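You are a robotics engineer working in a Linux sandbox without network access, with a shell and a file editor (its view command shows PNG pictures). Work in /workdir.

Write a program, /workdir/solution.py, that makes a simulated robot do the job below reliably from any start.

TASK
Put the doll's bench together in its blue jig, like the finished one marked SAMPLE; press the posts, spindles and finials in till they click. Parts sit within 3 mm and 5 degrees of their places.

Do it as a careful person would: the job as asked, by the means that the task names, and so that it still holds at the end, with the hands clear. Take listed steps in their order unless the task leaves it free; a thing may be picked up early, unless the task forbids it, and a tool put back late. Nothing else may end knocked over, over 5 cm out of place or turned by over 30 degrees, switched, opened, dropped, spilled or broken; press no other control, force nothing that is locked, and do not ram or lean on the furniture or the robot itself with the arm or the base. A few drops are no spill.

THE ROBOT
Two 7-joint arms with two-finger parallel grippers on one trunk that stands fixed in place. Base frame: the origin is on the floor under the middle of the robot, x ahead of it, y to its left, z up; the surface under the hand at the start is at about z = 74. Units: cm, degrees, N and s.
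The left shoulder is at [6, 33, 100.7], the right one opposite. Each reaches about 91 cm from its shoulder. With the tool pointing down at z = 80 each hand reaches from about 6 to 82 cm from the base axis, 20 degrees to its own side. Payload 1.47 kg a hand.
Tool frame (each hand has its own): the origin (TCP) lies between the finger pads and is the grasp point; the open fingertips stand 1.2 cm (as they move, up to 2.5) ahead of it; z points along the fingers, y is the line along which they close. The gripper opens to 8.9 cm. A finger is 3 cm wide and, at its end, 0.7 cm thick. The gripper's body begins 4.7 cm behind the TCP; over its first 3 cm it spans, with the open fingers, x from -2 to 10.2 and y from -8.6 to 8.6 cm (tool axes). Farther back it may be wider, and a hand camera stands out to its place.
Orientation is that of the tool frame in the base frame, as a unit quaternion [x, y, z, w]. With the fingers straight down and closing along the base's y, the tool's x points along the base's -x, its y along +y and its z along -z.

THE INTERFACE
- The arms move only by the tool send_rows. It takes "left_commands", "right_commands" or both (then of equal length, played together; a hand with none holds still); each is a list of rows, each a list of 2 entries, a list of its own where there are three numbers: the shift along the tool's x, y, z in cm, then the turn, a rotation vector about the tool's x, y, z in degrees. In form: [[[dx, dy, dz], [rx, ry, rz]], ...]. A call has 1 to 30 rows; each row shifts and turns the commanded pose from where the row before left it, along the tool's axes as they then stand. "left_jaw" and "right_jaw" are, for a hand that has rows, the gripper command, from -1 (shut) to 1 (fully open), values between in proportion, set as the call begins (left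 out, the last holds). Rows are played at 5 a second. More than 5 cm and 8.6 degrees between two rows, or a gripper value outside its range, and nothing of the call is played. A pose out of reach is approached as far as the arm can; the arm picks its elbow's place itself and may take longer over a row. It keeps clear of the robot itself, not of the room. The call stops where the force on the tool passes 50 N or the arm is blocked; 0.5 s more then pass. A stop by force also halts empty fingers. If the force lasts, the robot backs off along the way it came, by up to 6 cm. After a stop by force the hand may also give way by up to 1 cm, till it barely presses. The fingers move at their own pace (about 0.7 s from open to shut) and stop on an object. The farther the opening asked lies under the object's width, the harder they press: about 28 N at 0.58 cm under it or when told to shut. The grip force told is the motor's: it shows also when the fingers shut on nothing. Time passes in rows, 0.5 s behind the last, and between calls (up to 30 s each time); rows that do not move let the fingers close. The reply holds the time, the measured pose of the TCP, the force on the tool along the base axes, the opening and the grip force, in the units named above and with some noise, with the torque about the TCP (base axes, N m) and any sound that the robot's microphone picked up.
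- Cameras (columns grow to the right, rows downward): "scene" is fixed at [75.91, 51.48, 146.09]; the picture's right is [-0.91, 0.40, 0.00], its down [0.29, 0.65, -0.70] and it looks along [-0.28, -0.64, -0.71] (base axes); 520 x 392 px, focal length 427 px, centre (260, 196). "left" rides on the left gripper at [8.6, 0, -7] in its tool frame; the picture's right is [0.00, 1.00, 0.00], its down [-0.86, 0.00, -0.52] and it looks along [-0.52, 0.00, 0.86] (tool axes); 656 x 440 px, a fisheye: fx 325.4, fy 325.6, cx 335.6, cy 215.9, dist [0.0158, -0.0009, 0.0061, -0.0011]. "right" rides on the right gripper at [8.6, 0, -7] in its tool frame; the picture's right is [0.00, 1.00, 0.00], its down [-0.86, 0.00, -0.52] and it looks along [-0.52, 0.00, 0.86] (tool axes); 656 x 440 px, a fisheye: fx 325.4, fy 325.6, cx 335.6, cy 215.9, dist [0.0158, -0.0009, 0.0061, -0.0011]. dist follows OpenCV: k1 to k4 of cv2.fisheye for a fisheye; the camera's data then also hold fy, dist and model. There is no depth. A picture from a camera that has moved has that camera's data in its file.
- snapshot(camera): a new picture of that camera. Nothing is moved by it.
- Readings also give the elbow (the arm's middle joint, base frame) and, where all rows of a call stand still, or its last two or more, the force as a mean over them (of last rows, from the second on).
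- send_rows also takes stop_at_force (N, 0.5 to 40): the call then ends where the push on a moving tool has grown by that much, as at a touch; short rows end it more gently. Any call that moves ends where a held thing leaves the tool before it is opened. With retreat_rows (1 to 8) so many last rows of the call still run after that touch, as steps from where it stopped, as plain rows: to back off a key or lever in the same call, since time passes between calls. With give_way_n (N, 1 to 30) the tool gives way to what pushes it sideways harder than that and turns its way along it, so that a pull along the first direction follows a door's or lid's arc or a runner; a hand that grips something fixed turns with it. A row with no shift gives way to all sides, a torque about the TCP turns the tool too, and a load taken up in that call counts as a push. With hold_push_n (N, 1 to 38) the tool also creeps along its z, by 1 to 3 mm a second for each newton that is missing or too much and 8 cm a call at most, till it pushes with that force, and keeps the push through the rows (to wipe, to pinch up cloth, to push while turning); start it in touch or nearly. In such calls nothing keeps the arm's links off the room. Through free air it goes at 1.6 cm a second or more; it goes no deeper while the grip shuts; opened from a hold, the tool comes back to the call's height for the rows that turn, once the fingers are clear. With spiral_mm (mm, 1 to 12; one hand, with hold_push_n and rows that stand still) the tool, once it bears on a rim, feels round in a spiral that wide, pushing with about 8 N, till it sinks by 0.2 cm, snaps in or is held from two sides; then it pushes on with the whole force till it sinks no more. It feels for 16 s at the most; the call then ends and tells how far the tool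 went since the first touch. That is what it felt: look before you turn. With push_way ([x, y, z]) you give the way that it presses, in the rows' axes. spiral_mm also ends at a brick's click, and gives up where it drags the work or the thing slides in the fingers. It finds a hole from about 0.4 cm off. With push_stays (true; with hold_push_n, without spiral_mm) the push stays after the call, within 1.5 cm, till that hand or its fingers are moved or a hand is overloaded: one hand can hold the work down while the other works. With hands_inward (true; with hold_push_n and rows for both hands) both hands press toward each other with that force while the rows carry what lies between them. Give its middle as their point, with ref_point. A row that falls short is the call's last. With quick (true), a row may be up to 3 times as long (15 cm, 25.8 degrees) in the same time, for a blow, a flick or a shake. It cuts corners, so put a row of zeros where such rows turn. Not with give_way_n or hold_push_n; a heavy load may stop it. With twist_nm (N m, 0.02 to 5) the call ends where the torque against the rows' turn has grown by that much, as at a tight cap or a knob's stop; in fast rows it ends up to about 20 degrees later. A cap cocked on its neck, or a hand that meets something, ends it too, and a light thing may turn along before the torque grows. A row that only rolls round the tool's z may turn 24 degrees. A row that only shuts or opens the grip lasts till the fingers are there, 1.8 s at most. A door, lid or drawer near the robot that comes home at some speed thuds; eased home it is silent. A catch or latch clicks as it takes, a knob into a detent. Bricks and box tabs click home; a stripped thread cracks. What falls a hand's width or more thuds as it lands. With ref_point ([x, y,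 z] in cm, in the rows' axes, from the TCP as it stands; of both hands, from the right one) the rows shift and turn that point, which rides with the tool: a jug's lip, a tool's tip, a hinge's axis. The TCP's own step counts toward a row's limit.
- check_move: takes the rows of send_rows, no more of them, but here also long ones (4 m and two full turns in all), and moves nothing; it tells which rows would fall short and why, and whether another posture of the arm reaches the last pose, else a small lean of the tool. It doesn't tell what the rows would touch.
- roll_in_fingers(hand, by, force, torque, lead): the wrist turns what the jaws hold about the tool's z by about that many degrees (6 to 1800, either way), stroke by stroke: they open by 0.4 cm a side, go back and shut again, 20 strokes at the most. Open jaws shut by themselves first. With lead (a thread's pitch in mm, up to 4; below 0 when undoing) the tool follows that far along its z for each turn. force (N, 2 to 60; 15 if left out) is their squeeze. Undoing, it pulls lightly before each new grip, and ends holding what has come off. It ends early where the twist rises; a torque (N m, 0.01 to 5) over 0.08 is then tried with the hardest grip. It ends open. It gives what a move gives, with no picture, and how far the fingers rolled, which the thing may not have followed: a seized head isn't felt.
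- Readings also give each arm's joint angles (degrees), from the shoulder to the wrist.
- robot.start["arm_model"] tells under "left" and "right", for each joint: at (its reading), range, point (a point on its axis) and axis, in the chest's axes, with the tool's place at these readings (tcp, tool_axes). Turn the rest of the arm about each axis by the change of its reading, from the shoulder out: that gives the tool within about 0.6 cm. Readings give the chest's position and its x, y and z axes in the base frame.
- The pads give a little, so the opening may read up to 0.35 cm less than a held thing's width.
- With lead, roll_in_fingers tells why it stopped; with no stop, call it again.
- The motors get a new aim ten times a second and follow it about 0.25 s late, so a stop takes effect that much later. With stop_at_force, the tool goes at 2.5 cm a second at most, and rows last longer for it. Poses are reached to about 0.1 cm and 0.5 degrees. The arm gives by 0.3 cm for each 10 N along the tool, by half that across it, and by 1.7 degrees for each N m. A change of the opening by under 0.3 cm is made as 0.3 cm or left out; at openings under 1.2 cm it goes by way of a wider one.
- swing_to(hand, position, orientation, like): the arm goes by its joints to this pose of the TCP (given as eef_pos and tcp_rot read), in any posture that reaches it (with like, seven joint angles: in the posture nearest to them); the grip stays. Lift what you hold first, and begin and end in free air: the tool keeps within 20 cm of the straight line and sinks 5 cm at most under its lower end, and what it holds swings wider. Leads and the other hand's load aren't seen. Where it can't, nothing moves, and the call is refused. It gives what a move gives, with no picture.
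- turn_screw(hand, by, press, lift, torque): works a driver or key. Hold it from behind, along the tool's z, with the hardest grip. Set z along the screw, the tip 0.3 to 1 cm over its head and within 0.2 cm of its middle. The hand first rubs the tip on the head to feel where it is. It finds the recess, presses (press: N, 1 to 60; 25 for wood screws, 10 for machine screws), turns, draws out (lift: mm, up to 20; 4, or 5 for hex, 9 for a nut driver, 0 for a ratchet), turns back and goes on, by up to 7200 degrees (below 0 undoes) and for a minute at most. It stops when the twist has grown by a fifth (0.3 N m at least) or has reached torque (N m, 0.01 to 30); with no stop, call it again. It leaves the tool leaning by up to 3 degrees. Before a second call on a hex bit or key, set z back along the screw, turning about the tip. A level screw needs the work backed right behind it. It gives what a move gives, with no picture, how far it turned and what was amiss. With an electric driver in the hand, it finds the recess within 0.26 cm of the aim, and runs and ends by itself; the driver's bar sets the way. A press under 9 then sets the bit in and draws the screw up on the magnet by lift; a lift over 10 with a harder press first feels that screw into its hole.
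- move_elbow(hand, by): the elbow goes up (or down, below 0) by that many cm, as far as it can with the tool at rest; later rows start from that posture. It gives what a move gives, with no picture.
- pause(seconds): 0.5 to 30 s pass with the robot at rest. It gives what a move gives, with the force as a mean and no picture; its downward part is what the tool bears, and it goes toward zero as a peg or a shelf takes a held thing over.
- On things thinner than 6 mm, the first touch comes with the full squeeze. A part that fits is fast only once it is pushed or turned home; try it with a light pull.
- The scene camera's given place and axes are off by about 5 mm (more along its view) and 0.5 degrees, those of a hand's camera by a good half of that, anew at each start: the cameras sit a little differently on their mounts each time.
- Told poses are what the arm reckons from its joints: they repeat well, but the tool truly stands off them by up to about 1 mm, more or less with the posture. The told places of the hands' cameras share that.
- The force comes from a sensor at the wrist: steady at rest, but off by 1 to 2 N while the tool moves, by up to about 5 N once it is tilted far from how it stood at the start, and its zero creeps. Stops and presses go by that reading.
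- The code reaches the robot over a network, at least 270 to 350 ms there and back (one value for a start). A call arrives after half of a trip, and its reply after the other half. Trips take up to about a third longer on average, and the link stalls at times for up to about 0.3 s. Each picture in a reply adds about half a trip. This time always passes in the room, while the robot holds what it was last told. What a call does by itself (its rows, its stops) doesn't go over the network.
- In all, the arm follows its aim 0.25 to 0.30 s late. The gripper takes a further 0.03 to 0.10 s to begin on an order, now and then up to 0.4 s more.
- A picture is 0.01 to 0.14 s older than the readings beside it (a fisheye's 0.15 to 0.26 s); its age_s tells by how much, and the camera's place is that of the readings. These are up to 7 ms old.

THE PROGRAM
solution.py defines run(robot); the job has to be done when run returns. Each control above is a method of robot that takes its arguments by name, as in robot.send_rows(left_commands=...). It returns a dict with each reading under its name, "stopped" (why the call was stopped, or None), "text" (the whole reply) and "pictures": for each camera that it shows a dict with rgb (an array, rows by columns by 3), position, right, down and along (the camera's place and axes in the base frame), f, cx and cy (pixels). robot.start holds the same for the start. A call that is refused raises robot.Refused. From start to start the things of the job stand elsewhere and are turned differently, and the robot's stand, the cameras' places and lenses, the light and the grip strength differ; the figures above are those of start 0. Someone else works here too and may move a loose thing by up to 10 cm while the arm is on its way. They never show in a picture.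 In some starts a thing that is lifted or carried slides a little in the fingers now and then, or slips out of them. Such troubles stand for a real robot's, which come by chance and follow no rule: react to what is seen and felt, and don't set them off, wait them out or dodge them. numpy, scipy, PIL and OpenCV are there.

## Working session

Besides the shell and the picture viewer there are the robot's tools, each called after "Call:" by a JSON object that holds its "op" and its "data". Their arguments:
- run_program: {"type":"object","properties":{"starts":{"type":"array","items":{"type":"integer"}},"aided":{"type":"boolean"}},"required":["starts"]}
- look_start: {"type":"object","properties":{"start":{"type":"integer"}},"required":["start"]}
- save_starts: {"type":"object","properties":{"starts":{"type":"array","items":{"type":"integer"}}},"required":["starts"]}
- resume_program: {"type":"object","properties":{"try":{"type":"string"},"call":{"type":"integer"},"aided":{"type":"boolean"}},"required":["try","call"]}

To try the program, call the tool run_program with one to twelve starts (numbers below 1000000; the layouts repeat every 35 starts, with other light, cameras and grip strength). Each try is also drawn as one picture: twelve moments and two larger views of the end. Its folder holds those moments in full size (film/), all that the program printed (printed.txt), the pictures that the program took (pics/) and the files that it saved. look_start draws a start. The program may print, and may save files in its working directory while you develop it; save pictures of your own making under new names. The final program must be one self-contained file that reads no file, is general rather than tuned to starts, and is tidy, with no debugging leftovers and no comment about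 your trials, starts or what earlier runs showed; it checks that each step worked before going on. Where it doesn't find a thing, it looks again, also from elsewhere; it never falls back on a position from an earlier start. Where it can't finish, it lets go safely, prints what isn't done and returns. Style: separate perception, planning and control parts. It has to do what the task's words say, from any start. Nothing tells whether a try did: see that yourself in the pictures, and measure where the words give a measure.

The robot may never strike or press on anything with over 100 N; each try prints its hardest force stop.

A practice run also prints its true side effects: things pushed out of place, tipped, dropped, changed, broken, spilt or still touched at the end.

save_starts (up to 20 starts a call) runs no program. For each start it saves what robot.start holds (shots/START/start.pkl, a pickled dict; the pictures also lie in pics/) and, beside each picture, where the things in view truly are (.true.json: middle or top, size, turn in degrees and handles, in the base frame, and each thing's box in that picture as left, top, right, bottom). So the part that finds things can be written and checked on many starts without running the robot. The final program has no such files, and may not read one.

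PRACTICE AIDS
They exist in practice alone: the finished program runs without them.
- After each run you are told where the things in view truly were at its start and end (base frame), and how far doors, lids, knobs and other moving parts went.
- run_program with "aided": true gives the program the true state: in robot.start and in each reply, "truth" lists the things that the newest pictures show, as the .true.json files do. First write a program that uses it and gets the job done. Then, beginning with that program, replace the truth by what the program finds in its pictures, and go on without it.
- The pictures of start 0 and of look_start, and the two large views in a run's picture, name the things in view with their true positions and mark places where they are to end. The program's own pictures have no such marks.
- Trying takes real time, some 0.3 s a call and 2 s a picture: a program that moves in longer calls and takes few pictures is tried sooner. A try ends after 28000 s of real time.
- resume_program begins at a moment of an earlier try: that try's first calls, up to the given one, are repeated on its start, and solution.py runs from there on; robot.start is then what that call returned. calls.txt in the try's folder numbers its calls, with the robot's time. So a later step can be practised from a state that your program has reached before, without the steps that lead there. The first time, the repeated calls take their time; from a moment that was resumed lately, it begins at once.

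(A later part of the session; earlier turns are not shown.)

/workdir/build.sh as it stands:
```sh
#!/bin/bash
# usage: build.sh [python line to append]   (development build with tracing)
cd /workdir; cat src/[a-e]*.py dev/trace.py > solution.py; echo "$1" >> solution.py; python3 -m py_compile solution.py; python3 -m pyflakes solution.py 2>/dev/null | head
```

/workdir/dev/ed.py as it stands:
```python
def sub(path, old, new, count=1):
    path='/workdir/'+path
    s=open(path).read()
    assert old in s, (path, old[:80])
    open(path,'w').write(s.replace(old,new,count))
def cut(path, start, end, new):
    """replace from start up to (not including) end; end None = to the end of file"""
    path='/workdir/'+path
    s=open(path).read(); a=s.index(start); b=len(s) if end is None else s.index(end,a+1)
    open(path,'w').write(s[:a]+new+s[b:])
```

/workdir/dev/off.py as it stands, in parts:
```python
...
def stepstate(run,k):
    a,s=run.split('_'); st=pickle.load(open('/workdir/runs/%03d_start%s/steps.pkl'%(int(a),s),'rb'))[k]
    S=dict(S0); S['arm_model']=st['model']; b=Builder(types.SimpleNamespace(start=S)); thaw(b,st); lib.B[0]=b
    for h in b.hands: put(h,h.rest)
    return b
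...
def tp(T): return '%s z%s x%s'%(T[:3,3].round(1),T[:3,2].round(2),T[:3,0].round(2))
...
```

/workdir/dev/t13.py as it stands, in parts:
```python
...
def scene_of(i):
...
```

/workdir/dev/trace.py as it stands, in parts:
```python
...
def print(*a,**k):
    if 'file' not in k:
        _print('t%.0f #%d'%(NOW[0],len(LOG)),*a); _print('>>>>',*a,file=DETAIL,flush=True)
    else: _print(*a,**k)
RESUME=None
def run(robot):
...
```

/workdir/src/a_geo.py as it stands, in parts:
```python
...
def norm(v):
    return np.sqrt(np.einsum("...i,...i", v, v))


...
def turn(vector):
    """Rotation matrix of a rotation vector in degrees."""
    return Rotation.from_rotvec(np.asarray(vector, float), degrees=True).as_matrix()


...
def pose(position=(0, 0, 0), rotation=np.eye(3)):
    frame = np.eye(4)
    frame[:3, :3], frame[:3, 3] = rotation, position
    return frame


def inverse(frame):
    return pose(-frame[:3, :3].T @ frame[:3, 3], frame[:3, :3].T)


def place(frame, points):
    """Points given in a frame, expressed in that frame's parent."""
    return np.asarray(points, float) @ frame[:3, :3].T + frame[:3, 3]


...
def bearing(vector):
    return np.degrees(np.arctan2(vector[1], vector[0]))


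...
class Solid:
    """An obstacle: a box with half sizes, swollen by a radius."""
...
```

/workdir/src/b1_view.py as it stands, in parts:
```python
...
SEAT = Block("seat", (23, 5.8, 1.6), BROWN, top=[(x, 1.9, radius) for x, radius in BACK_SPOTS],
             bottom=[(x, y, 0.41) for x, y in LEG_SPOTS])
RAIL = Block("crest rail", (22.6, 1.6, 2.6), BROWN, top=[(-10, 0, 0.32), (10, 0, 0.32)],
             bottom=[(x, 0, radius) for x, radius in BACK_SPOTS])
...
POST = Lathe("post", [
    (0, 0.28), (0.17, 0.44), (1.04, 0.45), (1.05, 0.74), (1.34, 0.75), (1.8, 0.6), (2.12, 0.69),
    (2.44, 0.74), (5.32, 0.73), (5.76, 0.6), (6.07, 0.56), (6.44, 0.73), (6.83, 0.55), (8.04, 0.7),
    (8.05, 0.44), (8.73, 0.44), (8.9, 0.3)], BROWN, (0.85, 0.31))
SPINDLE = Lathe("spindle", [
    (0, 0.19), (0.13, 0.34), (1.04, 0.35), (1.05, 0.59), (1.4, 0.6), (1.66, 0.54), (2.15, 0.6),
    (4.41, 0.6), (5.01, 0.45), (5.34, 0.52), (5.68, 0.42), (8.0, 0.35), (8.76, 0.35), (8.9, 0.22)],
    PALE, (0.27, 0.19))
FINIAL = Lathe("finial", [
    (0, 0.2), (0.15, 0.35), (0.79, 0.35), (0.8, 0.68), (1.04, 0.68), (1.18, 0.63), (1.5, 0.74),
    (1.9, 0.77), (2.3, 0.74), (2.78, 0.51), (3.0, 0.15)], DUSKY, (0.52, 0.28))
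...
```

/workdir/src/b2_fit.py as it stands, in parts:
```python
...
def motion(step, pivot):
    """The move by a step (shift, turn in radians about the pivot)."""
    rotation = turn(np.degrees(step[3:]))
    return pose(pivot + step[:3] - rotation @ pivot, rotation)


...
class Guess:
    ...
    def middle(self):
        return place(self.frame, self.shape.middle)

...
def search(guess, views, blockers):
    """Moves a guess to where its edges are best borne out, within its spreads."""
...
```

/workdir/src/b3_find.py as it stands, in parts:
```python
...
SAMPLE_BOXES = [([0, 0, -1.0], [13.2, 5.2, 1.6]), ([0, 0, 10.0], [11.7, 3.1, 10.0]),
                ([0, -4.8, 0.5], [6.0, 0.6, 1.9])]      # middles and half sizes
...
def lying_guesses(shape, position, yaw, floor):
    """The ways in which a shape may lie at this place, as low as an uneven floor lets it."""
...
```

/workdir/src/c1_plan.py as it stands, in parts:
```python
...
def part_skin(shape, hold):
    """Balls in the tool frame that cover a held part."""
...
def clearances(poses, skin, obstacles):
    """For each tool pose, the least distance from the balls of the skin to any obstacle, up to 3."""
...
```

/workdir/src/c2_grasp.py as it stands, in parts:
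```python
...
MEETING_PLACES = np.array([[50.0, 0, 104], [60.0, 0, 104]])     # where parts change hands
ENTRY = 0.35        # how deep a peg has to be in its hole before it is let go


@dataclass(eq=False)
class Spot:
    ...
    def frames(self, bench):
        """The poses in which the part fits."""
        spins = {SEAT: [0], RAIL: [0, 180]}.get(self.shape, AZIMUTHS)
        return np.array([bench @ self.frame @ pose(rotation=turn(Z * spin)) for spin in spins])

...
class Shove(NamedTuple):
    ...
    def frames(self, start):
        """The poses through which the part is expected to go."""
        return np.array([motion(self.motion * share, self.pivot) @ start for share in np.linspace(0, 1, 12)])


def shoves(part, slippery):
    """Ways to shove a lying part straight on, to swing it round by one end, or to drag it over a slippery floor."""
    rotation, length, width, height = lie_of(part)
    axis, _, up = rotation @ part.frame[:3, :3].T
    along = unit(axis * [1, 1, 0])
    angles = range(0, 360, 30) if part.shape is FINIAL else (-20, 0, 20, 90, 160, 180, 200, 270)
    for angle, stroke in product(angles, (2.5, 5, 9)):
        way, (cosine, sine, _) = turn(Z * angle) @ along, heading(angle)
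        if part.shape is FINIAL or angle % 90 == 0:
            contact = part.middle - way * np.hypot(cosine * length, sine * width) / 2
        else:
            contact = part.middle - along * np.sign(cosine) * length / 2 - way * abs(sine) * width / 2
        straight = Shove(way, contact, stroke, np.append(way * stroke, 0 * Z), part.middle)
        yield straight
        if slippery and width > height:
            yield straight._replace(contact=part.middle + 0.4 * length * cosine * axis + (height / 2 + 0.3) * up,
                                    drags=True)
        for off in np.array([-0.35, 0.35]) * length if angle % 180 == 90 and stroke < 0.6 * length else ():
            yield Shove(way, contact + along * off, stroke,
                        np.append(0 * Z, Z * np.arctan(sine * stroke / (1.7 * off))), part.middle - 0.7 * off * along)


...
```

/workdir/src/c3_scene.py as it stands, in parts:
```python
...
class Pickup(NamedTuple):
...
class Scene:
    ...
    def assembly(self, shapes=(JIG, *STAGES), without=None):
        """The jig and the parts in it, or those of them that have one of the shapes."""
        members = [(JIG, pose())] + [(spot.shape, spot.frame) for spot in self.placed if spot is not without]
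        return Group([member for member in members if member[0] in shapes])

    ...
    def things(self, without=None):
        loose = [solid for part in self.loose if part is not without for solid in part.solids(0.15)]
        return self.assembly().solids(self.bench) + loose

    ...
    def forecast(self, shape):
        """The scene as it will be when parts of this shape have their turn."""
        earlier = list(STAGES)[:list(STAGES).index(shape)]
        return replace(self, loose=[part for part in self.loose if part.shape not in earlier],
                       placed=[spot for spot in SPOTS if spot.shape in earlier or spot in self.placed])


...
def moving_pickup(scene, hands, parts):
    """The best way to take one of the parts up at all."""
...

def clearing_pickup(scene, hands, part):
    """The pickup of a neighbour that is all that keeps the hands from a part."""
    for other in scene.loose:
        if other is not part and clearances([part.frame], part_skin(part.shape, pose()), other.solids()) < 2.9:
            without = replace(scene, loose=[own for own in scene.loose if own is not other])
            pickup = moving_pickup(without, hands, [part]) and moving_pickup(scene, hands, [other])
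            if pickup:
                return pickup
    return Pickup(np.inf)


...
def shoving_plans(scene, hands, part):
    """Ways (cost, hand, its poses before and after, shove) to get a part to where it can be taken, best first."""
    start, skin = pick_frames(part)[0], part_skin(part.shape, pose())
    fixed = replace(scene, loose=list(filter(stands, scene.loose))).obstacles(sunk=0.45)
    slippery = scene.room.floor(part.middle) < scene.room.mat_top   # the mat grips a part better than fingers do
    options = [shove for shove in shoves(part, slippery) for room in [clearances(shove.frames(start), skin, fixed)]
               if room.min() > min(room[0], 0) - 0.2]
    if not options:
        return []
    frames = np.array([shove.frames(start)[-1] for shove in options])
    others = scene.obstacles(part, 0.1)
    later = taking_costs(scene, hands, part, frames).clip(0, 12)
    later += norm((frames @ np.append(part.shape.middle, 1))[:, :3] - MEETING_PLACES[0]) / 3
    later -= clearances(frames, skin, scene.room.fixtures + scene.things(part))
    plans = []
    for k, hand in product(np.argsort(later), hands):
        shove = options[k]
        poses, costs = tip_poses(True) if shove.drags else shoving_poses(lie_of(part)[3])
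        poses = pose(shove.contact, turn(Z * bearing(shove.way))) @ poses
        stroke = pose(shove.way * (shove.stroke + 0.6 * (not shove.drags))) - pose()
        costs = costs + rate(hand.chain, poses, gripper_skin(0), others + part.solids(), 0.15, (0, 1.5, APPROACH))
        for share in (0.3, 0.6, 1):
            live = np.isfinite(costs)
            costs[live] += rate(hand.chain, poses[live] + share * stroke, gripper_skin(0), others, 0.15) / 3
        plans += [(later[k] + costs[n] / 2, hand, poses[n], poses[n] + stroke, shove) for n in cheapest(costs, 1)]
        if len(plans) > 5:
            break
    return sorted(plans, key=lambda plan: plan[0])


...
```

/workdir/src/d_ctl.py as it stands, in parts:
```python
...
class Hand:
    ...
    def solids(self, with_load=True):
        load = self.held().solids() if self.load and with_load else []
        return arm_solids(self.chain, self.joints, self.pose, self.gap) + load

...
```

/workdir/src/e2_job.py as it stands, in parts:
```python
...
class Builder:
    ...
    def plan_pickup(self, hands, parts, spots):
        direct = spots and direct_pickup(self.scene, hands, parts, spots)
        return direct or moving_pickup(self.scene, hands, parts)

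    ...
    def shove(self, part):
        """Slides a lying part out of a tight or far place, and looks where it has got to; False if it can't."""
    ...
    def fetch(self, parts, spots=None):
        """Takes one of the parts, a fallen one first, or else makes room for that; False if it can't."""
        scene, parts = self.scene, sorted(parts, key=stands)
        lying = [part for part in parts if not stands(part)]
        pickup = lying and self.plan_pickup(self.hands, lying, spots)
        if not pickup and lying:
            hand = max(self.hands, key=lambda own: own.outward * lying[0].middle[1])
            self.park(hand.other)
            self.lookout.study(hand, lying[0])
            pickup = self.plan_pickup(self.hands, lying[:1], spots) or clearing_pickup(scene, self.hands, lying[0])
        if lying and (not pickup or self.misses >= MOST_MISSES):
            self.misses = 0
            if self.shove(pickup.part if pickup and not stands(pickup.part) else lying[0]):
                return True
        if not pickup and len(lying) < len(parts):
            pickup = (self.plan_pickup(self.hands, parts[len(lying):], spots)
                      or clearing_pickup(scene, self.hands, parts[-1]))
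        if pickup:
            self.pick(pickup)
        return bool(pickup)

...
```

```bash
cd /workdir/dev && cat > t59.py <<'EOF'
"""Parts that lie tight against the jig: how many actions till they can be taken?"""
from t13 import *
def case(seed):
    r=np.random.default_rng(seed); i=seed%35; sc=scene_of(i)
    sample=pose([max(r.uniform(90,97),12+max(p.middle[0] for p in sc.loose)),r.uniform(-15,15),76.3],turn(-90*Z)); sc.room.fixtures[:0]=[Solid(sample@pose(m),np.array(h)) for m,h in SAMPLE_BOXES]
    shape=[SEAT,SEAT,RAIL,POST,SPINDLE,FINIAL][seed%6]
    sc=sc.forecast(shape); k=[p for p in sc.loose if p.shape is shape][0]; sc.loose=[p for p in sc.loose if p is not k]
    obs=sc.room.fixtures+sc.things()
    for _ in range(3000):
        side=r.choice([-1,1,1]); p=place(sc.bench,[r.uniform(-9,9),side*r.uniform(4,10),0])
        G=list(lying_guesses(shape,p,bearing(sc.bench[:3,0])+r.normal(0,6 if shape is not FINIAL else 90)+180*r.integers(2),sc.room.floor)); g=G[r.integers(len(G))]
        sk=part_skin(shape,pose())
        if clearances([g.frame],sk,obs)[0]>0.0 and clearances([g.frame],sk,sc.assembly().solids(sc.bench))[0]<0.9: break
    else: return None,None
    sc.loose.append(g); return sc,g
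if __name__=='__main__':
  for seed in eval(sys.argv[1]):
    sc,g=case(seed); t=time.time()
    if not g: continue
    out='%d %s %s'%(seed,g.shape.name,place(inverse(sc.bench),g.middle)[:2].round(1)); res='FAIL'
    for n in range(5):
        p=moving_pickup(sc,H,[g])
        if p: out+=' take %.1f'%p.cost; res='ok'; break
        p=clearing_pickup(sc,H,g)
        P=not p and shoving_plans(sc,H,g)
        if not p and not P and 'action' in clearing_pickup.__code__.co_varnames: p=clearing_pickup(sc,H,g,shoving_plans)
        if p: sc.loose=[x for x in sc.loose if x is not p.part]; out+=' clear-'+p.part.shape.name; continue
        if not P: out+=' none'; break
        o=P[0][4]; g.frame=o.frames(g.frame)[-1]; out+=' shove(%.0f,%s,%.1f,room %.1f)'%(P[0][0],o.stroke,o.motion[5],clearances([g.frame],part_skin(g.shape,pose()),sc.room.fixtures+sc.things(g))[0])
    print(res,out,'t%.0f'%(time.time()-t),flush=True)
EOF
(OMP_NUM_THREADS=1 python3 t59.py "range(0,75)" > /tmp/a.txt &  OMP_NUM_THREADS=1 python3 t59.py "range(75,150)" > /tmp/b.txt; wait); cat /tmp/a.txt /tmp/b.txt > /tmp/base.txt; grep -c . /tmp/base.txt; grep -c shove /tmp/base.txt; grep FAIL /tmp/base.txt | cut -c1-170; grep -E 'room (-|0\.[0-2])' /tmp/base.txt | grep -c ok
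```

```text
150
63
FAIL 3 post [8.5 5.8] none t3
FAIL 4 spindle [6.9 6.3] none t3
FAIL 11 finial [-1.2  5.9] shove(24,2.5,0.0,room 0.0) none t11
FAIL 14 crest rail [3.9 6.8] none t3
FAIL 15 post [5.1 6.2] shove(28,2.5,0.0,room 0.6) none t8
FAIL 16 spindle [-1.1  5.8] none t3
FAIL 17 finial [-2.4  5.3] none t3
FAIL 22 spindle [5.7 5.7] none t2
FAIL 23 finial [-7.9  6.7] shove(26,2.5,0.0,room 1.1) none t8
FAIL 28 spindle [-2.8  5.3] none t3
FAIL 34 spindle [-1.9  6. ] none t3
FAIL 35 finial [8.6 6.1] shove(25,2.5,0.0,room 0.9) shove(26,2.5,0.0,room 0.9) shove(27,2.5,0.0,room 0.9) none t18
FAIL 40 spindle [-4.6  5.6] shove(27,2.5,0.0,room -0.1) none t5
FAIL 41 finial [-2.9  6.6] none t4
FAIL 51 post [4.2 6.5] shove(25,2.5,0.0,room 0.6) shove(26,2.5,0.0,room 0.3) shove(27,2.5,0.0,room 0.2) none t14
FAIL 52 spindle [-8.7  5.5] none t3
FAIL 57 post [4.1 5.7] none t3
FAIL 58 spindle [2.5 5.3] none t2
FAIL 64 spindle [7.6 6.5] shove(24,2.5,0.0,room 0.4) none t6
FAIL 65 finial [7.3 6.2] none t4
FAIL 69 post [4.2 5.6] shove(26,5,0.0,room 0.5) none t7
FAIL 71 finial [5.2 6.1] none t5
FAIL 75 post [-0.5  5.5] none t4
FAIL 76 spindle [-3.2  5.7] none t3
FAIL 77 finial [-3.   5.9] none t4
FAIL 82 spindle [-0.8  5.6] none t2
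FAIL 87 post [1.  5.5] none t2
FAIL 93 post [5.4 5.6] none t3
FAIL 95 finial [-2.1  6.5] none t4
FAIL 99 post [8.4 6. ] none t3
FAIL 100 spindle [-7.7  5.9] shove(25,2.5,0.0,room 0.1) shove(26,2.5,0.0,room -0.2) none t9
FAIL 101 finial [ 1.6 -5.8] shove(24,5,0.0,room -0.2) shove(24,2.5,0.0,room -0.3) shove(25,2.5,0.0,room -0.2) shove(24,2.5,0.0,room -0.3) shove(25,2.5,0.0,room -0.2) t27
FAIL 105 post [0.1 6.4] shove(25,2.5,0.0,room 1.4) shove(24,2.5,0.0,room 1.1) shove(24,2.5,0.0,room 0.9) shove(24,2.5,0.0,room 1.1) shove(24,2.5,0.0,room 0.9) t23
FAIL 111 post [-6.9  6.1] shove(24,2.5,0.0,room 0.9) shove(25,2.5,0.0,room 0.1) none t12
FAIL 112 spindle [-4.3  5.9] none t2
FAIL 113 finial [-0.5  6.6] none t5
FAIL 117 post [3.  5.9] none t3
FAIL 119 finial [-1.7  6.2] none t4
FAIL 122 crest rail [1.4 6.1] shove(27,2.5,0.0,room 0.1) shove(27,2.5,0.0,room 1.0) shove(26,2.5,0.0,room 1.9) shove(26,2.5,0.0,room 2.7) shove(25,2.5,0.0,room 2.7) t17
FAIL 123 post [7.7 5.4] shove(26,2.5,0.0,room 0.1) none t6
FAIL 124 spindle [8.8 5.5] none t2
FAIL 125 finial [5.4 5.9] none t4
FAIL 129 post [5.2 6.1] shove(26,2.5,0.0,room -0.0) none t7
FAIL 131 finial [8.1 6.1] shove(25,2.5,0.0,room 0.8) none t10
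FAIL 135 post [7.  5.5] none t3
FAIL 136 spindle [3.9 5.7] none t3
FAIL 137 finial [2.3 6.8] none t4
FAIL 143 finial [-7.9  6.1] shove(26,2.5,0.0,room 0.8) shove(27,2.5,0.0,room -0.1) none t12
FAIL 149 finial [4.3 6.7] none t4
9
```

```bash
cd /workdir/dev && cat > t60.py <<'EOF'
import glob,re,numpy as np
for f in sorted(glob.glob('../runs/0*/detail.txt')):
    L=open(f).read().split('\n')
    for i,l in enumerate(L):
        m=re.match(r'>>>> Setback: the (.*) slipped',l)
        if not m: continue
        n=m.group(1)[:4]; h=re.search(r'p\[([^]]*)\]',L[i-1]); 
        pk=[x for x in L[:i] if x.startswith('PICK')]; pk=re.search(r'array\(\[([^]]*)\]',pk[-1]).group(1) if pk else ''
        j=next((k for k in range(i,len(L)) if L[k].startswith('SURVEY')),None)
        if j is None or not h: continue
        jig=np.array(re.search(r'jig \[([^]]*)\]',L[j]).group(1).split(),float)
        P=[np.array(x.split(),float) for x in re.findall(n+r' \[([^]]*)\]',L[j+1])]; P=[p for p in P if not 79.2<p[2]<79.9]
        hp=np.array(h.group(1).split(),float); P.sort(key=lambda p:np.linalg.norm(p[:2]-hp[:2]))
        print(f[8:-11].replace('start',''),n,'from',np.array(pk.split(','),float)[:2].round() if pk else '','hand',hp.round(),'landed-jig',(P[0]-jig).round() if P else None)
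EOF
python3 t60.py
```

```text
024_46 fini from [ 79. -19.] hand [ 41. -42. 102.] landed-jig [ -3. -21.  -1.]
024_47 cres from [88. -8.] hand [ 85. -11.  92.] landed-jig None
024_52 spin from [ 78. -24.] hand [52.  1. 85.] landed-jig [-18.  -6.  -1.]
024_52 spin from [54. -2.] hand [ 43.  47. 102.] landed-jig None
024_57 spin from [ 73. -15.] hand [ 72. -14. 100.] landed-jig [  9. -27.  -1.]
026_78 seat from [41. 12.] hand [63.  2. 91.] landed-jig None
026_78 post from [68. 31.] hand [66. 19. 96.] landed-jig [-4. 19. -1.]
026_78 cres from [42. 12.] hand [59.  5. 98.] landed-jig None
026_80 leg from [55. 25.] hand [55. 24. 95.] landed-jig None
026_85 leg from [55. 34.] hand [57. 27. 89.] landed-jig [-1. 25. -1.]
026_85 seat from [44. 11.] hand [49.  9. 91.] landed-jig [-14.   8.  -0.]
026_85 fini from [ 62. -18.] hand [ 60. -19. 103.] landed-jig [ -1. -20.  -1.]
026_86 leg from [55. 25.] hand [62. -1. 99.] landed-jig None
026_91 leg from [55. 20.] hand [61.  9. 92.] landed-jig [-6. 15. -1.]
026_91 leg from [57.  7.] hand [ 51.   6. 103.] landed-jig None
026_91 post from [68. 21.] hand [66. 11. 96.] landed-jig [-0. 20. -1.]
026_91 spin from [ 68. -30.] hand [ 65. -13. 106.] landed-jig [14. -2. -1.]
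026_92 seat from [49.  4.] hand [68. 11. 91.] landed-jig [-10.   0.  -1.]
026_92 spin from [ 73. -19.] hand [ 72. -18. 106.] landed-jig [ 10. -32.  -1.]
027_115 post from [68. 26.] hand [62.  9. 96.] landed-jig [-2. 19. -1.]
027_115 post from [66. 13.] hand [68. 14. 81.] landed-jig [-2. 19. -1.]
027_115 spin from [ 68. -20.] hand [ 69. -20.  96.] landed-jig [-3. -9. -1.]
027_115 fini from [ 72. -49.] hand [ 76. -17.  99.] landed-jig [ -5. -13.  -1.]
027_121 seat from [47. 25.] hand [56. 11. 91.] landed-jig None
027_122 leg from [60. 26.] hand [63. 20. 92.] landed-jig [-9. 20. -1.]
027_126 seat from [ 45. -20.] hand [62. -8. 91.] landed-jig None
027_127 leg from [60. 39.] hand [64. 29. 89.] landed-jig None
027_127 cres from [46.  0.] hand [ 69.  11. 101.] landed-jig [-7.  4. -0.]
027_127 fini from [46. -0.] hand [67.  0. 99.] landed-jig [ -9. -22.  -1.]
029_149 post from [73. 20.] hand [72. 15. 96.] landed-jig [ 2. 18. -1.]
029_153 spin from [ 73. -15.] hand [ 73. -16.  98.] landed-jig [ -0. -22.  -1.]
029_159 seat from [44.  8.] hand [44.  8. 80.] landed-jig [-19.   1.  -1.]
030_160 leg from [60. 40.] hand [67. 26. 92.] landed-jig [-5. 13. -1.]
030_164 seat from [43. -2.] hand [43. -2. 81.] landed-jig [-22. -13.  -1.]
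030_165 post from [68. 25.] hand [64. 21. 98.] landed-jig [ 0. 23. -1.]
030_170 spin from [ 68. -24.] hand [ 68. -24. 106.] landed-jig None
041_249 seat from [74.  5.] hand [62. -1. 89.] landed-jig [ 8.  2. -1.]
042_249 post from [68. 15.] hand [67. 14. 96.] landed-jig None
042_256 leg from [55. 26.] hand [57. 16. 92.] landed-jig [-1. 23. -1.]
042_256 cres from [ 74. -16.] hand [ 73. -17.  98.] landed-jig [ 16. -15.  -1.]
```

```bash
cd /workdir/dev && cat > /tmp/e1.py <<'EOF'
from ed import *
sub('src/c2_grasp.py','''        for off in np.array([-0.35, 0.35]) * length if angle % 180 == 90 and stroke < 0.6 * length else ():
            yield Shove(way, contact + along * off, stroke,
                        np.append(0 * Z, Z * np.arctan(sine * stroke / (1.7 * off))), part.middle - 0.7 * off * along)
''','''        for side, swing in product((-1, 1), SWINGS) if angle % 180 == 90 and stroke < 0.6 * length else ():
            off, pivot = side * length * np.array(swing)
            yield Shove(way, contact + along * off, stroke,
                        np.append(0 * Z, Z * np.arctan(sine * stroke / (off - pivot))), part.middle + along * pivot)
''')
sub('src/c2_grasp.py','''ENTRY = 0.35        # how deep a peg has to be in its hole before it is let go
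''','''ENTRY = 0.35        # how deep a peg has to be in its hole before it is let go
# Where a lying part is pushed and where it then pivots, in lengths from its middle: free, and with its far end blocked.
SWINGS = (0.35, -0.245), (0.45, -0.5)
''')
sub('src/c3_scene.py','''    later -= clearances(frames, skin, scene.room.fixtures + scene.things(part))
''','''    room = clearances(frames, skin, scene.room.fixtures + scene.things(part))
    later += 12 * (room < 0.3) - room
''')
sub('src/c3_scene.py','''def clearing_pickup(scene, hands, part):
    """The pickup of a neighbour that is all that keeps the hands from a part."""
    for other in scene.loose:
        if other is not part and clearances([part.frame], part_skin(part.shape, pose()), other.solids()) < 2.9:
            without = replace(scene, loose=[own for own in scene.loose if own is not other])
            pickup = moving_pickup(without, hands, [part]) and moving_pickup(scene, hands, [other])
            if pickup:
                return pickup
    return Pickup(np.inf)
''','''def clearing_pickup(scene, hands, part, last_resort=False):
    """The pickup of a neighbour that is all that keeps the hands from a part, or as a last resort, of any."""
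    for other in scene.loose:
        if other is not part and clearances([part.frame], part_skin(part.shape, pose()), other.solids()) < 2.9:
            without = replace(scene, loose=[own for own in scene.loose if own is not other])
            pickup = (last_resort or moving_pickup(without, hands, [part])) and moving_pickup(scene, hands, [other])
            if pickup:
                return pickup
    return Pickup(np.inf)
''')
sub('src/e2_job.py','''        if not pickup and len(lying) < len(parts):
            pickup = (self.plan_pickup(self.hands, parts[len(lying):], spots)
                      or clearing_pickup(scene, self.hands, parts[-1]))
''','''        if not pickup and len(lying) < len(parts):
            pickup = (self.plan_pickup(self.hands, parts[len(lying):], spots)
                      or clearing_pickup(scene, self.hands, parts[-1]))
        if not pickup and parts:
            pickup = clearing_pickup(scene, self.hands, parts[0], last_resort=True)
''')
EOF
PYTHONPATH=. python3 /tmp/e1.py; cd ..; ./build.sh; cd dev; sed -i "s/ and 'action' in clearing_pickup.__code__.co_varnames: p=clearing_pickup(sc,H,g,shoving_plans)/: p=clearing_pickup(sc,H,g,True)/" t59.py; cat > t58.py <<'EOF'
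from off import *
def report(b):
    s=b.scene; part=[p for p in s.loose if p.shape is SEAT][0]; print(tp(part.frame),tp(s.bench)); t=time.time()
    for c,h,a,e,o in shoving_plans(s,b.hands,part): print("  %.1f"%c,o.drags,h.side,tp(a),(e-a)[:3,3].round(1), o.motion.round(2))
    print(time.time()-t)
for a in (('44_249',1),('44_249',0),('43_249',1),('41_249',15),('41_249',17)): report(stepstate(*a))
EOF
OMP_NUM_THREADS=1 python3 t58.py
```

```text
[70.5  1.4 75.8] z[-0. -0. -1.] x[-0.02 -1.    0.  ] [62.4 -2.  76.8] z[0. 0. 1.] x[-0. -1.  0.]
4.835905075073242
[70.7 -0.4 75.8] z[-0. -0. -1.] x[-0. -1.  0.] [62.5 -2.  76.8] z[0. 0. 1.] x[-0. -1.  0.]
  13.9 False left [71.7 13.1 77.8] z[-0.   -0.26 -0.97] x[ 1. -0.  0.] [-0.  -9.6  0. ] [-0.01 -9.    0.    0.    0.    0.  ]
  24.4 False right [ 69.7 -14.7  77.8] z[ 0.09  0.24 -0.97] x[ 0.94 -0.34 -0.  ] [1.1 2.9 0. ] [0.86 2.35 0.   0.   0.   0.  ]
  28.6 False right [ 71.1 -14.2  77.9] z[ 0.16  0.06 -0.98] x[0.93 0.34 0.17] [-1.1  2.9  0. ] [-0.85  2.35  0.    0.    0.    0.  ]
  36.5 False right [ 70.7 -13.9  77.8] z[ 0.    0.26 -0.97] x[ 1. -0. -0.] [0.  3.1 0. ] [0.  2.5 0.  0.  0.  0. ]
  36.9 False left [71.5 13.4 77.7] z[ 0.  0. -1.] x[ 0.94 -0.34  0.  ] [-1.1 -2.9  0. ] [-0.86 -2.35  0.    0.    0.    0.  ]
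5.931452035903931
[71.5  2.4 75.9] z[-0. -0. -1.] x[ 0.03 -1.    0.  ] [62.4 -2.  76.8] z[-0.  0.  1.] x[-0. -1.  0.]
  13.2 False left [72.1 15.9 77.8] z[ 0.01 -0.26 -0.97] x[1.   0.03 0.  ] [ 0.3 -9.6  0. ] [ 0.25 -9.    0.    0.    0.    0.  ]
  16.4 False left [72.1 15.9 77.8] z[ 0.01 -0.26 -0.97] x[1.   0.03 0.  ] [ 0.1 -3.1  0. ] [ 0.07 -2.5   0.    0.    0.    0.  ]
  24.8 False left [72.6 16.6 77.8] z[-0.08 -0.25 -0.97] x[ 0.95 -0.32  0.  ] [-1.  -2.9  0. ] [-0.79 -2.37  0.    0.    0.    0.  ]
5.621663808822632
[70.6 -0.4 76. ] z[-0. -0. -1.] x[-0. -1.  0.] [62.4 -2.  76.8] z[0. 0. 1.] x[-0. -1.  0.]
  24.2 False right [ 69.5 -14.7  77.9] z[ 0.09  0.24 -0.97] x[ 0.94 -0.34 -0.  ] [1.1 2.9 0. ] [0.86 2.35 0.   0.   0.   0.  ]
  28.4 False right [ 71.  -14.3  78. ] z[ 0.16  0.06 -0.98] x[0.93 0.34 0.17] [-1.1  2.9  0. ] [-0.85  2.35  0.    0.    0.    0.  ]
  36.3 False right [ 70.6 -13.9  77.9] z[ 0.    0.26 -0.97] x[ 1. -0. -0.] [0.  3.1 0. ] [0.  2.5 0.  0.  0.  0. ]
  37.0 False left [71.4 13.3 77.8] z[ 0.  0. -1.] x[ 0.94 -0.34  0.  ] [-1.1 -2.9  0. ] [-0.86 -2.35  0.    0.    0.    0.  ]
6.067300319671631
[70.7 -0.4 75.8] z[-0.  0. -1.] x[0. 1. 0.] [62.5 -2.  76.7] z[-0. -0.  1.] x[-0. -1. -0.]
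  13.9 False left [71.7 13.1 77.8] z[-0.   -0.26 -0.97] x[ 1. -0.  0.] [-0.  -9.6  0. ] [-0.02 -9.    0.    0.    0.    0.  ]
  24.5 False right [ 69.6 -14.7  77.8] z[ 0.09  0.24 -0.97] x[ 0.94 -0.34 -0.  ] [1.1 2.9 0. ] [0.86 2.35 0.   0.   0.   0.  ]
  28.7 False right [ 71.1 -14.2  77.9] z[ 0.16  0.06 -0.98] x[0.93 0.33 0.17] [-1.1  2.9  0. ] [-0.85  2.35  0.    0.    0.    0.  ]
  36.5 False right [ 70.6 -13.9  77.8] z[ 0.    0.26 -0.97] x[ 1. -0. -0.] [0.  3.1 0. ] [0.01 2.5  0.   0.   0.   0.  ]
  36.9 False left [71.5 13.4 77.7] z[ 0.  0. -1.] x[ 0.94 -0.34  0.  ] [-1.1 -2.9  0. ] [-0.86 -2.35  0.    0.    0.    0.  ]
6.437822103500366
```

```bash
cd /workdir/dev && (OMP_NUM_THREADS=1 python3 t59.py "range(0,75)" > /tmp/a.txt &  OMP_NUM_THREADS=1 python3 t59.py "range(75,150)" > /tmp/b.txt; wait); cat /tmp/a.txt /tmp/b.txt > /tmp/new.txt; grep -c FAIL /tmp/base.txt /tmp/new.txt; diff <(cut -d' ' -f1-3 /tmp/base.txt) <(cut -d' ' -f1-3 /tmp/new.txt) | grep '^>'; grep -E 'room (-|0\.[0-2])' /tmp/new.txt | grep ok | cut -c1-170; cd ..; sed -i "s#^RESUME=None#RESUME=('/workdir/runs/041_start249',14,6)#" solution.py; grep -n '^RESUME' solution.py
```

```text
/tmp/base.txt:49
/tmp/new.txt:45
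> ok 4 spindle
> ok 14 crest
> ok 101 finial
> ok 122 crest
ok 0 seat [3.1 8.3] shove(26,2.5,0.1,room 0.2) take 3.2 t5
ok 2 crest rail [2.6 6.4] shove(29,2.5,0.0,room -0.0) take 4.0 t7
ok 42 seat [-1.7  8.9] shove(31,2.5,0.0,room -0.5) take 4.0 t5
ok 115 seat [-3.4 -8.2] shove(27,5,0.2,room -0.6) take 3.8 t6
2656:RESUME=('/workdir/runs/041_start249',14,6)
```

Call:
{"op": "resume_program", "data": {"try": "041_start249", "call": 270, "aided": true}}

```text
start 249: the program ran to its end; ended at 983 s after 138 calls; force stops 0; side effects: none; picture: runs/045_start249/film.png
truly, at the start (base frame, cm): blue leg jig middle [62.5, -8.0, 76.7], turned -90.0 degrees; doll bench leg middle [55.0, 24.2, 79.4], turned -90.0 degrees; doll bench leg middle [55.0, 19.8, 79.4], turned -90.0 degrees; doll bench leg middle [55.0, 15.4, 79.4], turned -90.0 degrees; doll bench leg middle [55.0, 11.0, 79.4], turned -90.0 degrees; doll bench seat middle [74.5, 5.1, 75.8], turned -93.0 degrees; crest rail middle [75.3, -32.2, 76.3], turned -67.0 degrees; pale back spindle middle [68.0, -25.5, 79.6], turned -90.0 degrees; pale back spindle middle [68.0, -29.9, 79.6], turned -90.0 degrees; pale back spindle middle [68.0, -34.3, 79.6], turned -90.0 degrees; pale back spindle middle [68.0, -38.7, 79.6], turned -90.0 degrees; pale back spindle middle [68.0, -43.1, 79.6], turned -90.0 degrees; thick back post middle [68.0, 21.0, 79.6], turned -90.0 degrees; thick back post middle [68.0, 15.0, 79.6], turned -90.0 degrees; acorn finial middle [77.5, -11.3, 75.7], turned -53.0 degrees; acorn finial middle [51.6, -13.4, 75.7], turned 34.0 degrees
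truly, at the end (base frame, cm): blue leg jig middle [62.5, -2.0, 76.7], turned -90.0 degrees; doll bench leg middle [60.7, 6.0, 79.8], turned -45.0 degrees; doll bench leg middle [64.3, 6.0, 79.8], turned 15.0 degrees; doll bench leg middle [60.7, -10.0, 79.8], turned 180.0 degrees; doll bench leg middle [64.3, -10.0, 79.8], turned -92.0 degrees; doll bench seat middle [62.5, -1.9, 84.0], turned -90.0 degrees; crest rail middle [75.3, -32.2, 76.3], turned -67.0 degrees; pale back spindle middle [68.0, -25.5, 79.6], turned -90.0 degrees; pale back spindle middle [68.0, -29.9, 79.6], turned -90.0 degrees; pale back spindle middle [68.0, -34.3, 79.6], turned -90.0 degrees; pale back spindle middle [68.0, -38.7, 79.6], turned -90.0 degrees; pale back spindle middle [68.0, -43.1, 79.6], turned -90.0 degrees; thick back post middle [68.0, 21.0, 79.6], turned -90.0 degrees; thick back post middle [68.0, 15.0, 79.6], turned -90.0 degrees; acorn finial middle [42.2, 6.4, 74.8], turned 135.0 degrees; acorn finial middle [51.6, -13.4, 75.7], turned 34.0 degrees
t982 #47 real 286 cpu 27 MB 219
```

```bash
cd /workdir && grep -E '^(SHOVE|PICK|>>>>|PUT|HAND)' runs/045_start249/detail.txt | cut -c1-150; cp -r src bak/src_36 && ./build.sh && grep -n '^RESUME' solution.py
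```

```text
SHOVE  seat [70.7 -0.4 75.9] left cost 13.9 lean 15 [71.7 13.1 77.8] [-0.  -9.6  0. ]
SHOVE  seat [70.7 -2.  75.9] right cost 13.1 lean 15 [ 69.7 -16.3  77.8] [3.3 9.  0. ]
PICK t859 ('seat', 'right', array([71.7,  2.4, 75.8]), 'cost 4.8 lean 0', None)
PICK t884 ('seat', 'right', array([71.7,  2.4, 75.9]), 'cost 4.8 lean 0', None)
HANDOVER 1.5 [ 50.   0. 104.] yaw 150.0 tilt 90.0
>>>> real 286 cpu 27 MB 219
2656:RESUME=None
```

Call:
{"op": "run_program", "data": {"starts": [263,272,274,278,284,291]}}

```text
start 263: the program ran to its end; ended at 1359 s after 577 calls; force stops 0; side effects: none; picture: runs/046_start263/film.png
truly, at the start (base frame, cm): blue leg jig middle [65.6, 0.3, 76.7], turned 95.0 degrees; doll bench leg middle [55.0, 34.2, 79.4], turned -90.0 degrees; doll bench leg middle [55.0, 29.8, 79.4], turned -90.0 degrees; doll bench leg middle [55.0, 25.4, 79.4], turned -90.0 degrees; doll bench leg middle [55.0, 21.0, 79.4], turned -90.0 degrees; doll bench seat middle [52.6, 5.3, 75.8], turned -84.0 degrees; crest rail middle [42.8, -7.2, 75.3], turned 97.0 degrees; pale back spindle middle [68.0, -15.5, 79.6], turned -90.0 degrees; pale back spindle middle [68.0, -19.9, 79.6], turned -90.0 degrees; pale back spindle middle [68.0, -24.3, 79.6], turned -90.0 degrees; pale back spindle middle [68.0, -28.7, 79.6], turned -90.0 degrees; pale back spindle middle [68.0, -33.1, 79.6], turned -90.0 degrees; thick back post middle [68.0, 31.0, 79.6], turned -90.0 degrees; thick back post middle [68.0, 25.0, 79.6], turned -90.0 degrees; acorn finial middle [58.3, -16.8, 75.7], turned 6.0 degrees; acorn finial middle [49.2, -31.4, 75.7], turned -107.0 degrees
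truly, at the end (base frame, cm): blue leg jig middle [65.6, 0.3, 76.7], turned 95.0 degrees; doll bench leg middle [66.7, 8.4, 79.8], turned 20.0 degrees; doll bench leg middle [68.1, -7.5, 79.8], turned -24.0 degrees; doll bench seat middle [65.6, 0.3, 84.0], turned -85.0 degrees; crest rail middle [67.5, 0.4, 93.1], turned 95.0 degrees; pale back spindle middle [67.3, 3.7, 88.2], turned -131.0 degrees; pale back spindle middle [67.0, 7.0, 88.2], turned -130.0 degrees; pale back spindle middle [68.1, -6.1, 88.2], turned -102.0 degrees; pale back spindle middle [67.5, 0.4, 88.2], turned -129.0 degrees; pale back spindle middle [67.8, -2.8, 88.2], turned 65.0 degrees; thick back post middle [68.4, -9.5, 88.2], turned -100.0 degrees; thick back post middle [66.7, 10.4, 88.2], turned -86.0 degrees; acorn finial middle [66.7, 10.4, 95.1], turned 139.0 degrees; acorn finial middle [68.4, -9.5, 95.1], turned -159.0 degrees
t1358 #154 The bench is put together.
t1358 #154 real 1348 cpu 67 MB 230

start 272: the program ran to its end; ended at 1320 s after 565 calls; force stops 0; side effects: none; picture: runs/046_start272/film.png
truly, at the start (base frame, cm): blue leg jig middle [62.5, 12.0, 76.7], turned -90.0 degrees; doll bench leg middle [55.0, 44.2, 79.4], turned -90.0 degrees; doll bench leg middle [55.0, 39.8, 79.4], turned -90.0 degrees; doll bench leg middle [55.0, 35.4, 79.4], turned -90.0 degrees; doll bench leg middle [55.0, 31.0, 79.4], turned -90.0 degrees; doll bench seat middle [44.0, -7.5, 74.8], turned -91.0 degrees; crest rail middle [77.2, -9.1, 76.3], turned 66.0 degrees; pale back spindle middle [68.0, -5.5, 79.6], turned -90.0 degrees; pale back spindle middle [68.0, -9.9, 79.6], turned -90.0 degrees; pale back spindle middle [68.0, -14.3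, 79.6], turned -90.0 degrees; pale back spindle middle [68.0, -18.7, 79.6], turned -90.0 degrees; pale back spindle middle [68.0, -23.1, 79.6], turned -90.0 degrees; thick back post middle [68.0, 41.0, 79.6], turned -90.0 degrees; thick back post middle [68.0, 35.0, 79.6], turned -90.0 degrees; acorn finial middle [58.3, -9.1, 75.7], turned 8.0 degrees; acorn finial middle [64.4, -20.9, 75.7], turned -30.0 degrees
truly, at the end (base frame, cm): blue leg jig middle [62.5, 12.0, 76.7], turned -90.0 degrees; doll bench leg middle [64.3, 4.0, 79.8], turned 150.0 degrees; doll bench leg middle [64.3, 20.0, 79.8], turned -14.0 degrees; doll bench seat middle [62.5, 12.0, 84.0], turned -90.0 degrees; crest rail middle [64.5, 12.0, 93.1], turned 90.0 degrees; pale back spindle middle [64.5, 18.6, 88.2], turned 165.0 degrees; pale back spindle middle [64.5, 15.3, 88.2], turned -45.0 degrees; pale back spindle middle [64.4, 5.4, 88.2], turned -105.0 degrees; pale back spindle middle [64.4, 8.7, 88.2], turned -135.0 degrees; pale back spindle middle [64.4, 12.0, 88.2], turned -135.0 degrees; thick back post middle [64.4, 2.0, 88.2], turned -150.0 degrees; thick back post middle [64.5, 22.0, 88.2], turned -104.0 degrees; acorn finial middle [64.5, 22.0, 95.1], turned 121.0 degrees; acorn finial middle [64.4, 2.0, 95.1], turned -76.0 degrees
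t1320 #144 The bench is put together.
t1320 #144 real 1319 cpu 74 MB 264

start 274: the program ran to its end; ended at 1370 s after 578 calls; force stops 0; side effects: none; picture: runs/046_start274/film.png
truly, at the start (base frame, cm): blue leg jig middle [62.5, 2.0, 76.7], turned -90.0 degrees; doll bench leg middle [55.0, 34.2, 79.4], turned -90.0 degrees; doll bench leg middle [55.0, 29.8, 79.4], turned -90.0 degrees; doll bench leg middle [55.0, 25.4, 79.4], turned -90.0 degrees; doll bench leg middle [55.0, 21.0, 79.4], turned -90.0 degrees; doll bench seat middle [52.6, -6.2, 75.8], turned -89.0 degrees; crest rail middle [76.1, 14.1, 76.3], turned -80.0 degrees; pale back spindle middle [68.0, -15.5, 79.6], turned -90.0 degrees; pale back spindle middle [68.0, -19.9, 79.6], turned -90.0 degrees; pale back spindle middle [68.0, -24.3, 79.6], turned -90.0 degrees; pale back spindle middle [68.0, -28.7, 79.6], turned -90.0 degrees; pale back spindle middle [68.0, -33.1, 79.6], turned -90.0 degrees; thick back post middle [68.0, 31.0, 79.6], turned -90.0 degrees; thick back post middle [68.0, 25.0, 79.6], turned -90.0 degrees; acorn finial middle [42.9, 8.9, 74.7], turned -174.0 degrees; acorn finial middle [74.5, -21.6, 75.7], turned 60.0 degrees
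truly, at the end (base frame, cm): blue leg jig middle [62.5, 2.0, 76.7], turned -90.0 degrees; doll bench leg middle [60.7, 10.0, 79.8], turned -45.0 degrees; doll bench leg middle [64.3, 10.0, 79.8], turned 15.0 degrees; doll bench leg middle [64.3, -6.0, 79.8], turned 60.0 degrees; doll bench leg middle [60.7, -6.0, 79.8], turned 135.0 degrees; doll bench seat middle [62.6, 2.0, 84.0], turned -90.0 degrees; crest rail middle [64.5, 2.0, 93.1], turned -90.0 degrees; pale back spindle middle [64.5, -1.3, 88.2], turned 104.0 degrees; pale back spindle middle [64.5, 8.6, 88.2], turned -135.0 degrees; pale back spindle middle [64.5, 5.3, 88.2], turned -135.0 degrees; pale back spindle middle [64.5, 2.0, 88.2], turned -105.0 degrees; pale back spindle middle [64.5, -4.6, 88.2], turned 119.0 degrees; thick back post middle [64.5, 12.0, 88.2], turned -90.0 degrees; thick back post middle [64.4, -8.0, 88.2], turned -165.0 degrees; acorn finial middle [64.5, 12.0, 95.1], turned 133.0 degrees; acorn finial middle [64.5, -8.0, 95.1], turned 149.0 degrees
t1018 #119 Setback: the crest rail is no longer where it was seen
t1370 #160 The bench is put together.
t1370 #160 real 1340 cpu 76 MB 240

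start 278: the program ran to its end; ended at 1286 s after 545 calls; force stops 0; side effects: none; picture: runs/046_start278/film.png
truly, at the start (base frame, cm): blue leg jig middle [62.5, 12.0, 76.7], turned -90.0 degrees; doll bench leg middle [55.0, 44.2, 79.4], turned -90.0 degrees; doll bench leg middle [55.0, 39.8, 79.4], turned -90.0 degrees; doll bench leg middle [55.0, 35.4, 79.4], turned -90.0 degrees; doll bench leg middle [55.0, 31.0, 79.4], turned -90.0 degrees; doll bench seat middle [43.3, 11.7, 75.5], turned -173.0 degrees; crest rail middle [72.6, -7.8, 76.3], turned 86.0 degrees; pale back spindle middle [68.0, -5.5, 79.6], turned -90.0 degrees; pale back spindle middle [68.0, -9.9, 79.6], turned -90.0 degrees; pale back spindle middle [68.0, -14.3, 79.6], turned -90.0 degrees; pale back spindle middle [68.0, -18.7, 79.6], turned -90.0 degrees; pale back spindle middle [68.0, -23.1, 79.6], turned -90.0 degrees; thick back post middle [68.0, 41.0, 79.6], turned -90.0 degrees; thick back post middle [68.0, 35.0, 79.6], turned -90.0 degrees; acorn finial middle [44.2, -6.3, 74.7], turned -174.0 degrees; acorn finial middle [53.7, -5.0, 75.7], turned 177.0 degrees
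truly, at the end (base frame, cm): blue leg jig middle [62.5, 12.0, 76.7], turned -90.0 degrees; doll bench leg middle [64.3, 20.0, 79.8], turned -45.0 degrees; doll bench leg middle [64.3, 4.0, 79.8], turned -65.0 degrees; doll bench seat middle [62.5, 12.0, 84.0], turned -90.0 degrees; crest rail middle [64.4, 12.0, 93.1], turned 90.0 degrees; pale back spindle middle [64.4, 18.6, 88.2], turned 165.0 degrees; pale back spindle middle [64.4, 15.3, 88.2], turned -45.0 degrees; pale back spindle middle [64.4, 5.4, 88.2], turned -107.0 degrees; pale back spindle middle [64.4, 8.7, 88.2], turned -135.0 degrees; pale back spindle middle [64.4, 12.0, 88.2], turned -135.0 degrees; thick back post middle [64.4, 2.0, 88.2], turned 45.0 degrees; thick back post middle [64.4, 22.0, 88.2], turned -120.0 degrees; acorn finial middle [64.4, 2.0, 95.1], turned -167.0 degrees; acorn finial middle [64.4, 22.0, 95.1], turned 174.0 degrees
t1282 #145 The bench is put together.
t1282 #145 real 1287 cpu 66 MB 234

start 284: the program ran to its end; ended at 1368 s after 578 calls; force stops 0; side effects: none; picture: runs/046_start284/film.png
truly, at the start (base frame, cm): blue leg jig middle [62.5, -8.0, 76.7], turned -90.0 degrees; doll bench leg middle [55.0, 24.2, 79.4], turned -90.0 degrees; doll bench leg middle [55.0, 19.8, 79.4], turned -90.0 degrees; doll bench leg middle [55.0, 15.4, 79.4], turned -90.0 degrees; doll bench leg middle [55.0, 11.0, 79.4], turned -90.0 degrees; doll bench seat middle [74.5, 5.1, 75.8], turned -93.0 degrees; crest rail middle [75.3, -32.2, 76.3], turned -67.0 degrees; pale back spindle middle [68.0, -25.5, 79.6], turned -90.0 degrees; pale back spindle middle [68.0, -29.9, 79.6], turned -90.0 degrees; pale back spindle middle [68.0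, -34.3, 79.6], turned -90.0 degrees; pale back spindle middle [68.0, -38.7, 79.6], turned -90.0 degrees; pale back spindle middle [68.0, -43.1, 79.6], turned -90.0 degrees; thick back post middle [68.0, 21.0, 79.6], turned -90.0 degrees; thick back post middle [68.0, 15.0, 79.6], turned -90.0 degrees; acorn finial middle [77.5, -11.3, 75.7], turned -53.0 degrees; acorn finial middle [51.6, -13.4, 75.7], turned 34.0 degrees
truly, at the end (base frame, cm): blue leg jig middle [62.5, -8.0, 76.7], turned -90.0 degrees; doll bench leg middle [60.7, 0.0, 79.8], turned 149.0 degrees; doll bench leg middle [64.3, 0.0, 79.8], turned 31.0 degrees; doll bench leg middle [64.3, -16.0, 79.8], turned -74.0 degrees; doll bench leg middle [60.7, -16.0, 79.8], turned 105.0 degrees; doll bench seat middle [62.5, -8.0, 84.0], turned -90.0 degrees; crest rail middle [64.4, -8.0, 93.1], turned 90.0 degrees; pale back spindle middle [64.4, -4.7, 88.2], turned -73.0 degrees; pale back spindle middle [64.4, -11.3, 88.2], turned -75.0 degrees; pale back spindle middle [64.4, -14.6, 88.2], turned -89.0 degrees; pale back spindle middle [64.4, -1.4, 88.2], turned -120.0 degrees; pale back spindle middle [64.4, -8.0, 88.2], turned 134.0 degrees; thick back post middle [64.4, 2.0, 88.2], turned -89.0 degrees; thick back post middle [64.4, -18.0, 88.2], turned -30.0 degrees; acorn finial middle [64.4, -18.0, 95.1], turned 164.0 degrees; acorn finial middle [64.4, 2.0, 95.1], turned 106.0 degrees
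t1368 #154 The bench is put together.
t1368 #154 real 1343 cpu 70 MB 235

start 291: the program ran to its end; ended at 1386 s after 610 calls; force stops 0; side effects: none; picture: runs/046_start291/film.png
truly, at the start (base frame, cm): blue leg jig middle [60.0, -1.2, 76.7], turned -53.0 degrees; doll bench leg middle [55.0, 34.2, 79.4], turned -90.0 degrees; doll bench leg middle [55.0, 29.8, 79.4], turned -90.0 degrees; doll bench leg middle [55.0, 25.4, 79.4], turned -90.0 degrees; doll bench leg middle [55.0, 21.0, 79.4], turned -90.0 degrees; doll bench seat middle [45.7, 26.2, 75.6], turned -71.0 degrees; crest rail middle [74.5, -15.8, 76.3], turned -91.0 degrees; pale back spindle middle [68.0, -15.5, 79.6], turned -90.0 degrees; pale back spindle middle [68.0, -19.9, 79.6], turned -90.0 degrees; pale back spindle middle [68.0, -24.3, 79.6], turned -90.0 degrees; pale back spindle middle [68.0, -28.7, 79.6], turned -90.0 degrees; pale back spindle middle [68.0, -33.1, 79.6], turned -90.0 degrees; thick back post middle [68.0, 31.0, 79.6], turned -90.0 degrees; thick back post middle [68.0, 25.0, 79.6], turned -90.0 degrees; acorn finial middle [78.8, -19.4, 75.7], turned 63.0 degrees; acorn finial middle [57.2, -22.6, 75.7], turned -75.0 degrees
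truly, at the end (base frame, cm): blue leg jig middle [60.0, -1.2, 76.7], turned -53.0 degrees; doll bench leg middle [56.7, 6.2, 79.8], turned -43.0 degrees; doll bench leg middle [66.3, -6.6, 79.8], turned 157.0 degrees; doll bench seat middle [60.1, -1.3, 84.0], turned -53.0 degrees; crest rail middle [61.6, -0.2, 93.1], turned 127.0 degrees; pale back spindle middle [59.6, 2.5, 88.2], turned -98.0 degrees; pale back spindle middle [57.6, 5.2, 88.2], turned -100.0 degrees; pale back spindle middle [65.5, -5.4, 88.2], turned 141.0 degrees; pale back spindle middle [63.6, -2.8, 88.2], turned 142.0 degrees; pale back spindle middle [61.6, -0.1, 88.2], turned -68.0 degrees; thick back post middle [55.6, 7.9, 88.2], turned -98.0 degrees; thick back post middle [67.6, -8.1, 88.2], turned -172.0 degrees; acorn finial middle [55.6, 7.8, 95.1], turned 142.0 degrees; acorn finial middle [67.6, -8.1, 95.1], turned -128.0 degrees
t275 #39 Setback: the leg slipped out of the fingers
t1386 #169 The bench is put together.
t1386 #169 real 1393 cpu 82 MB 264
```

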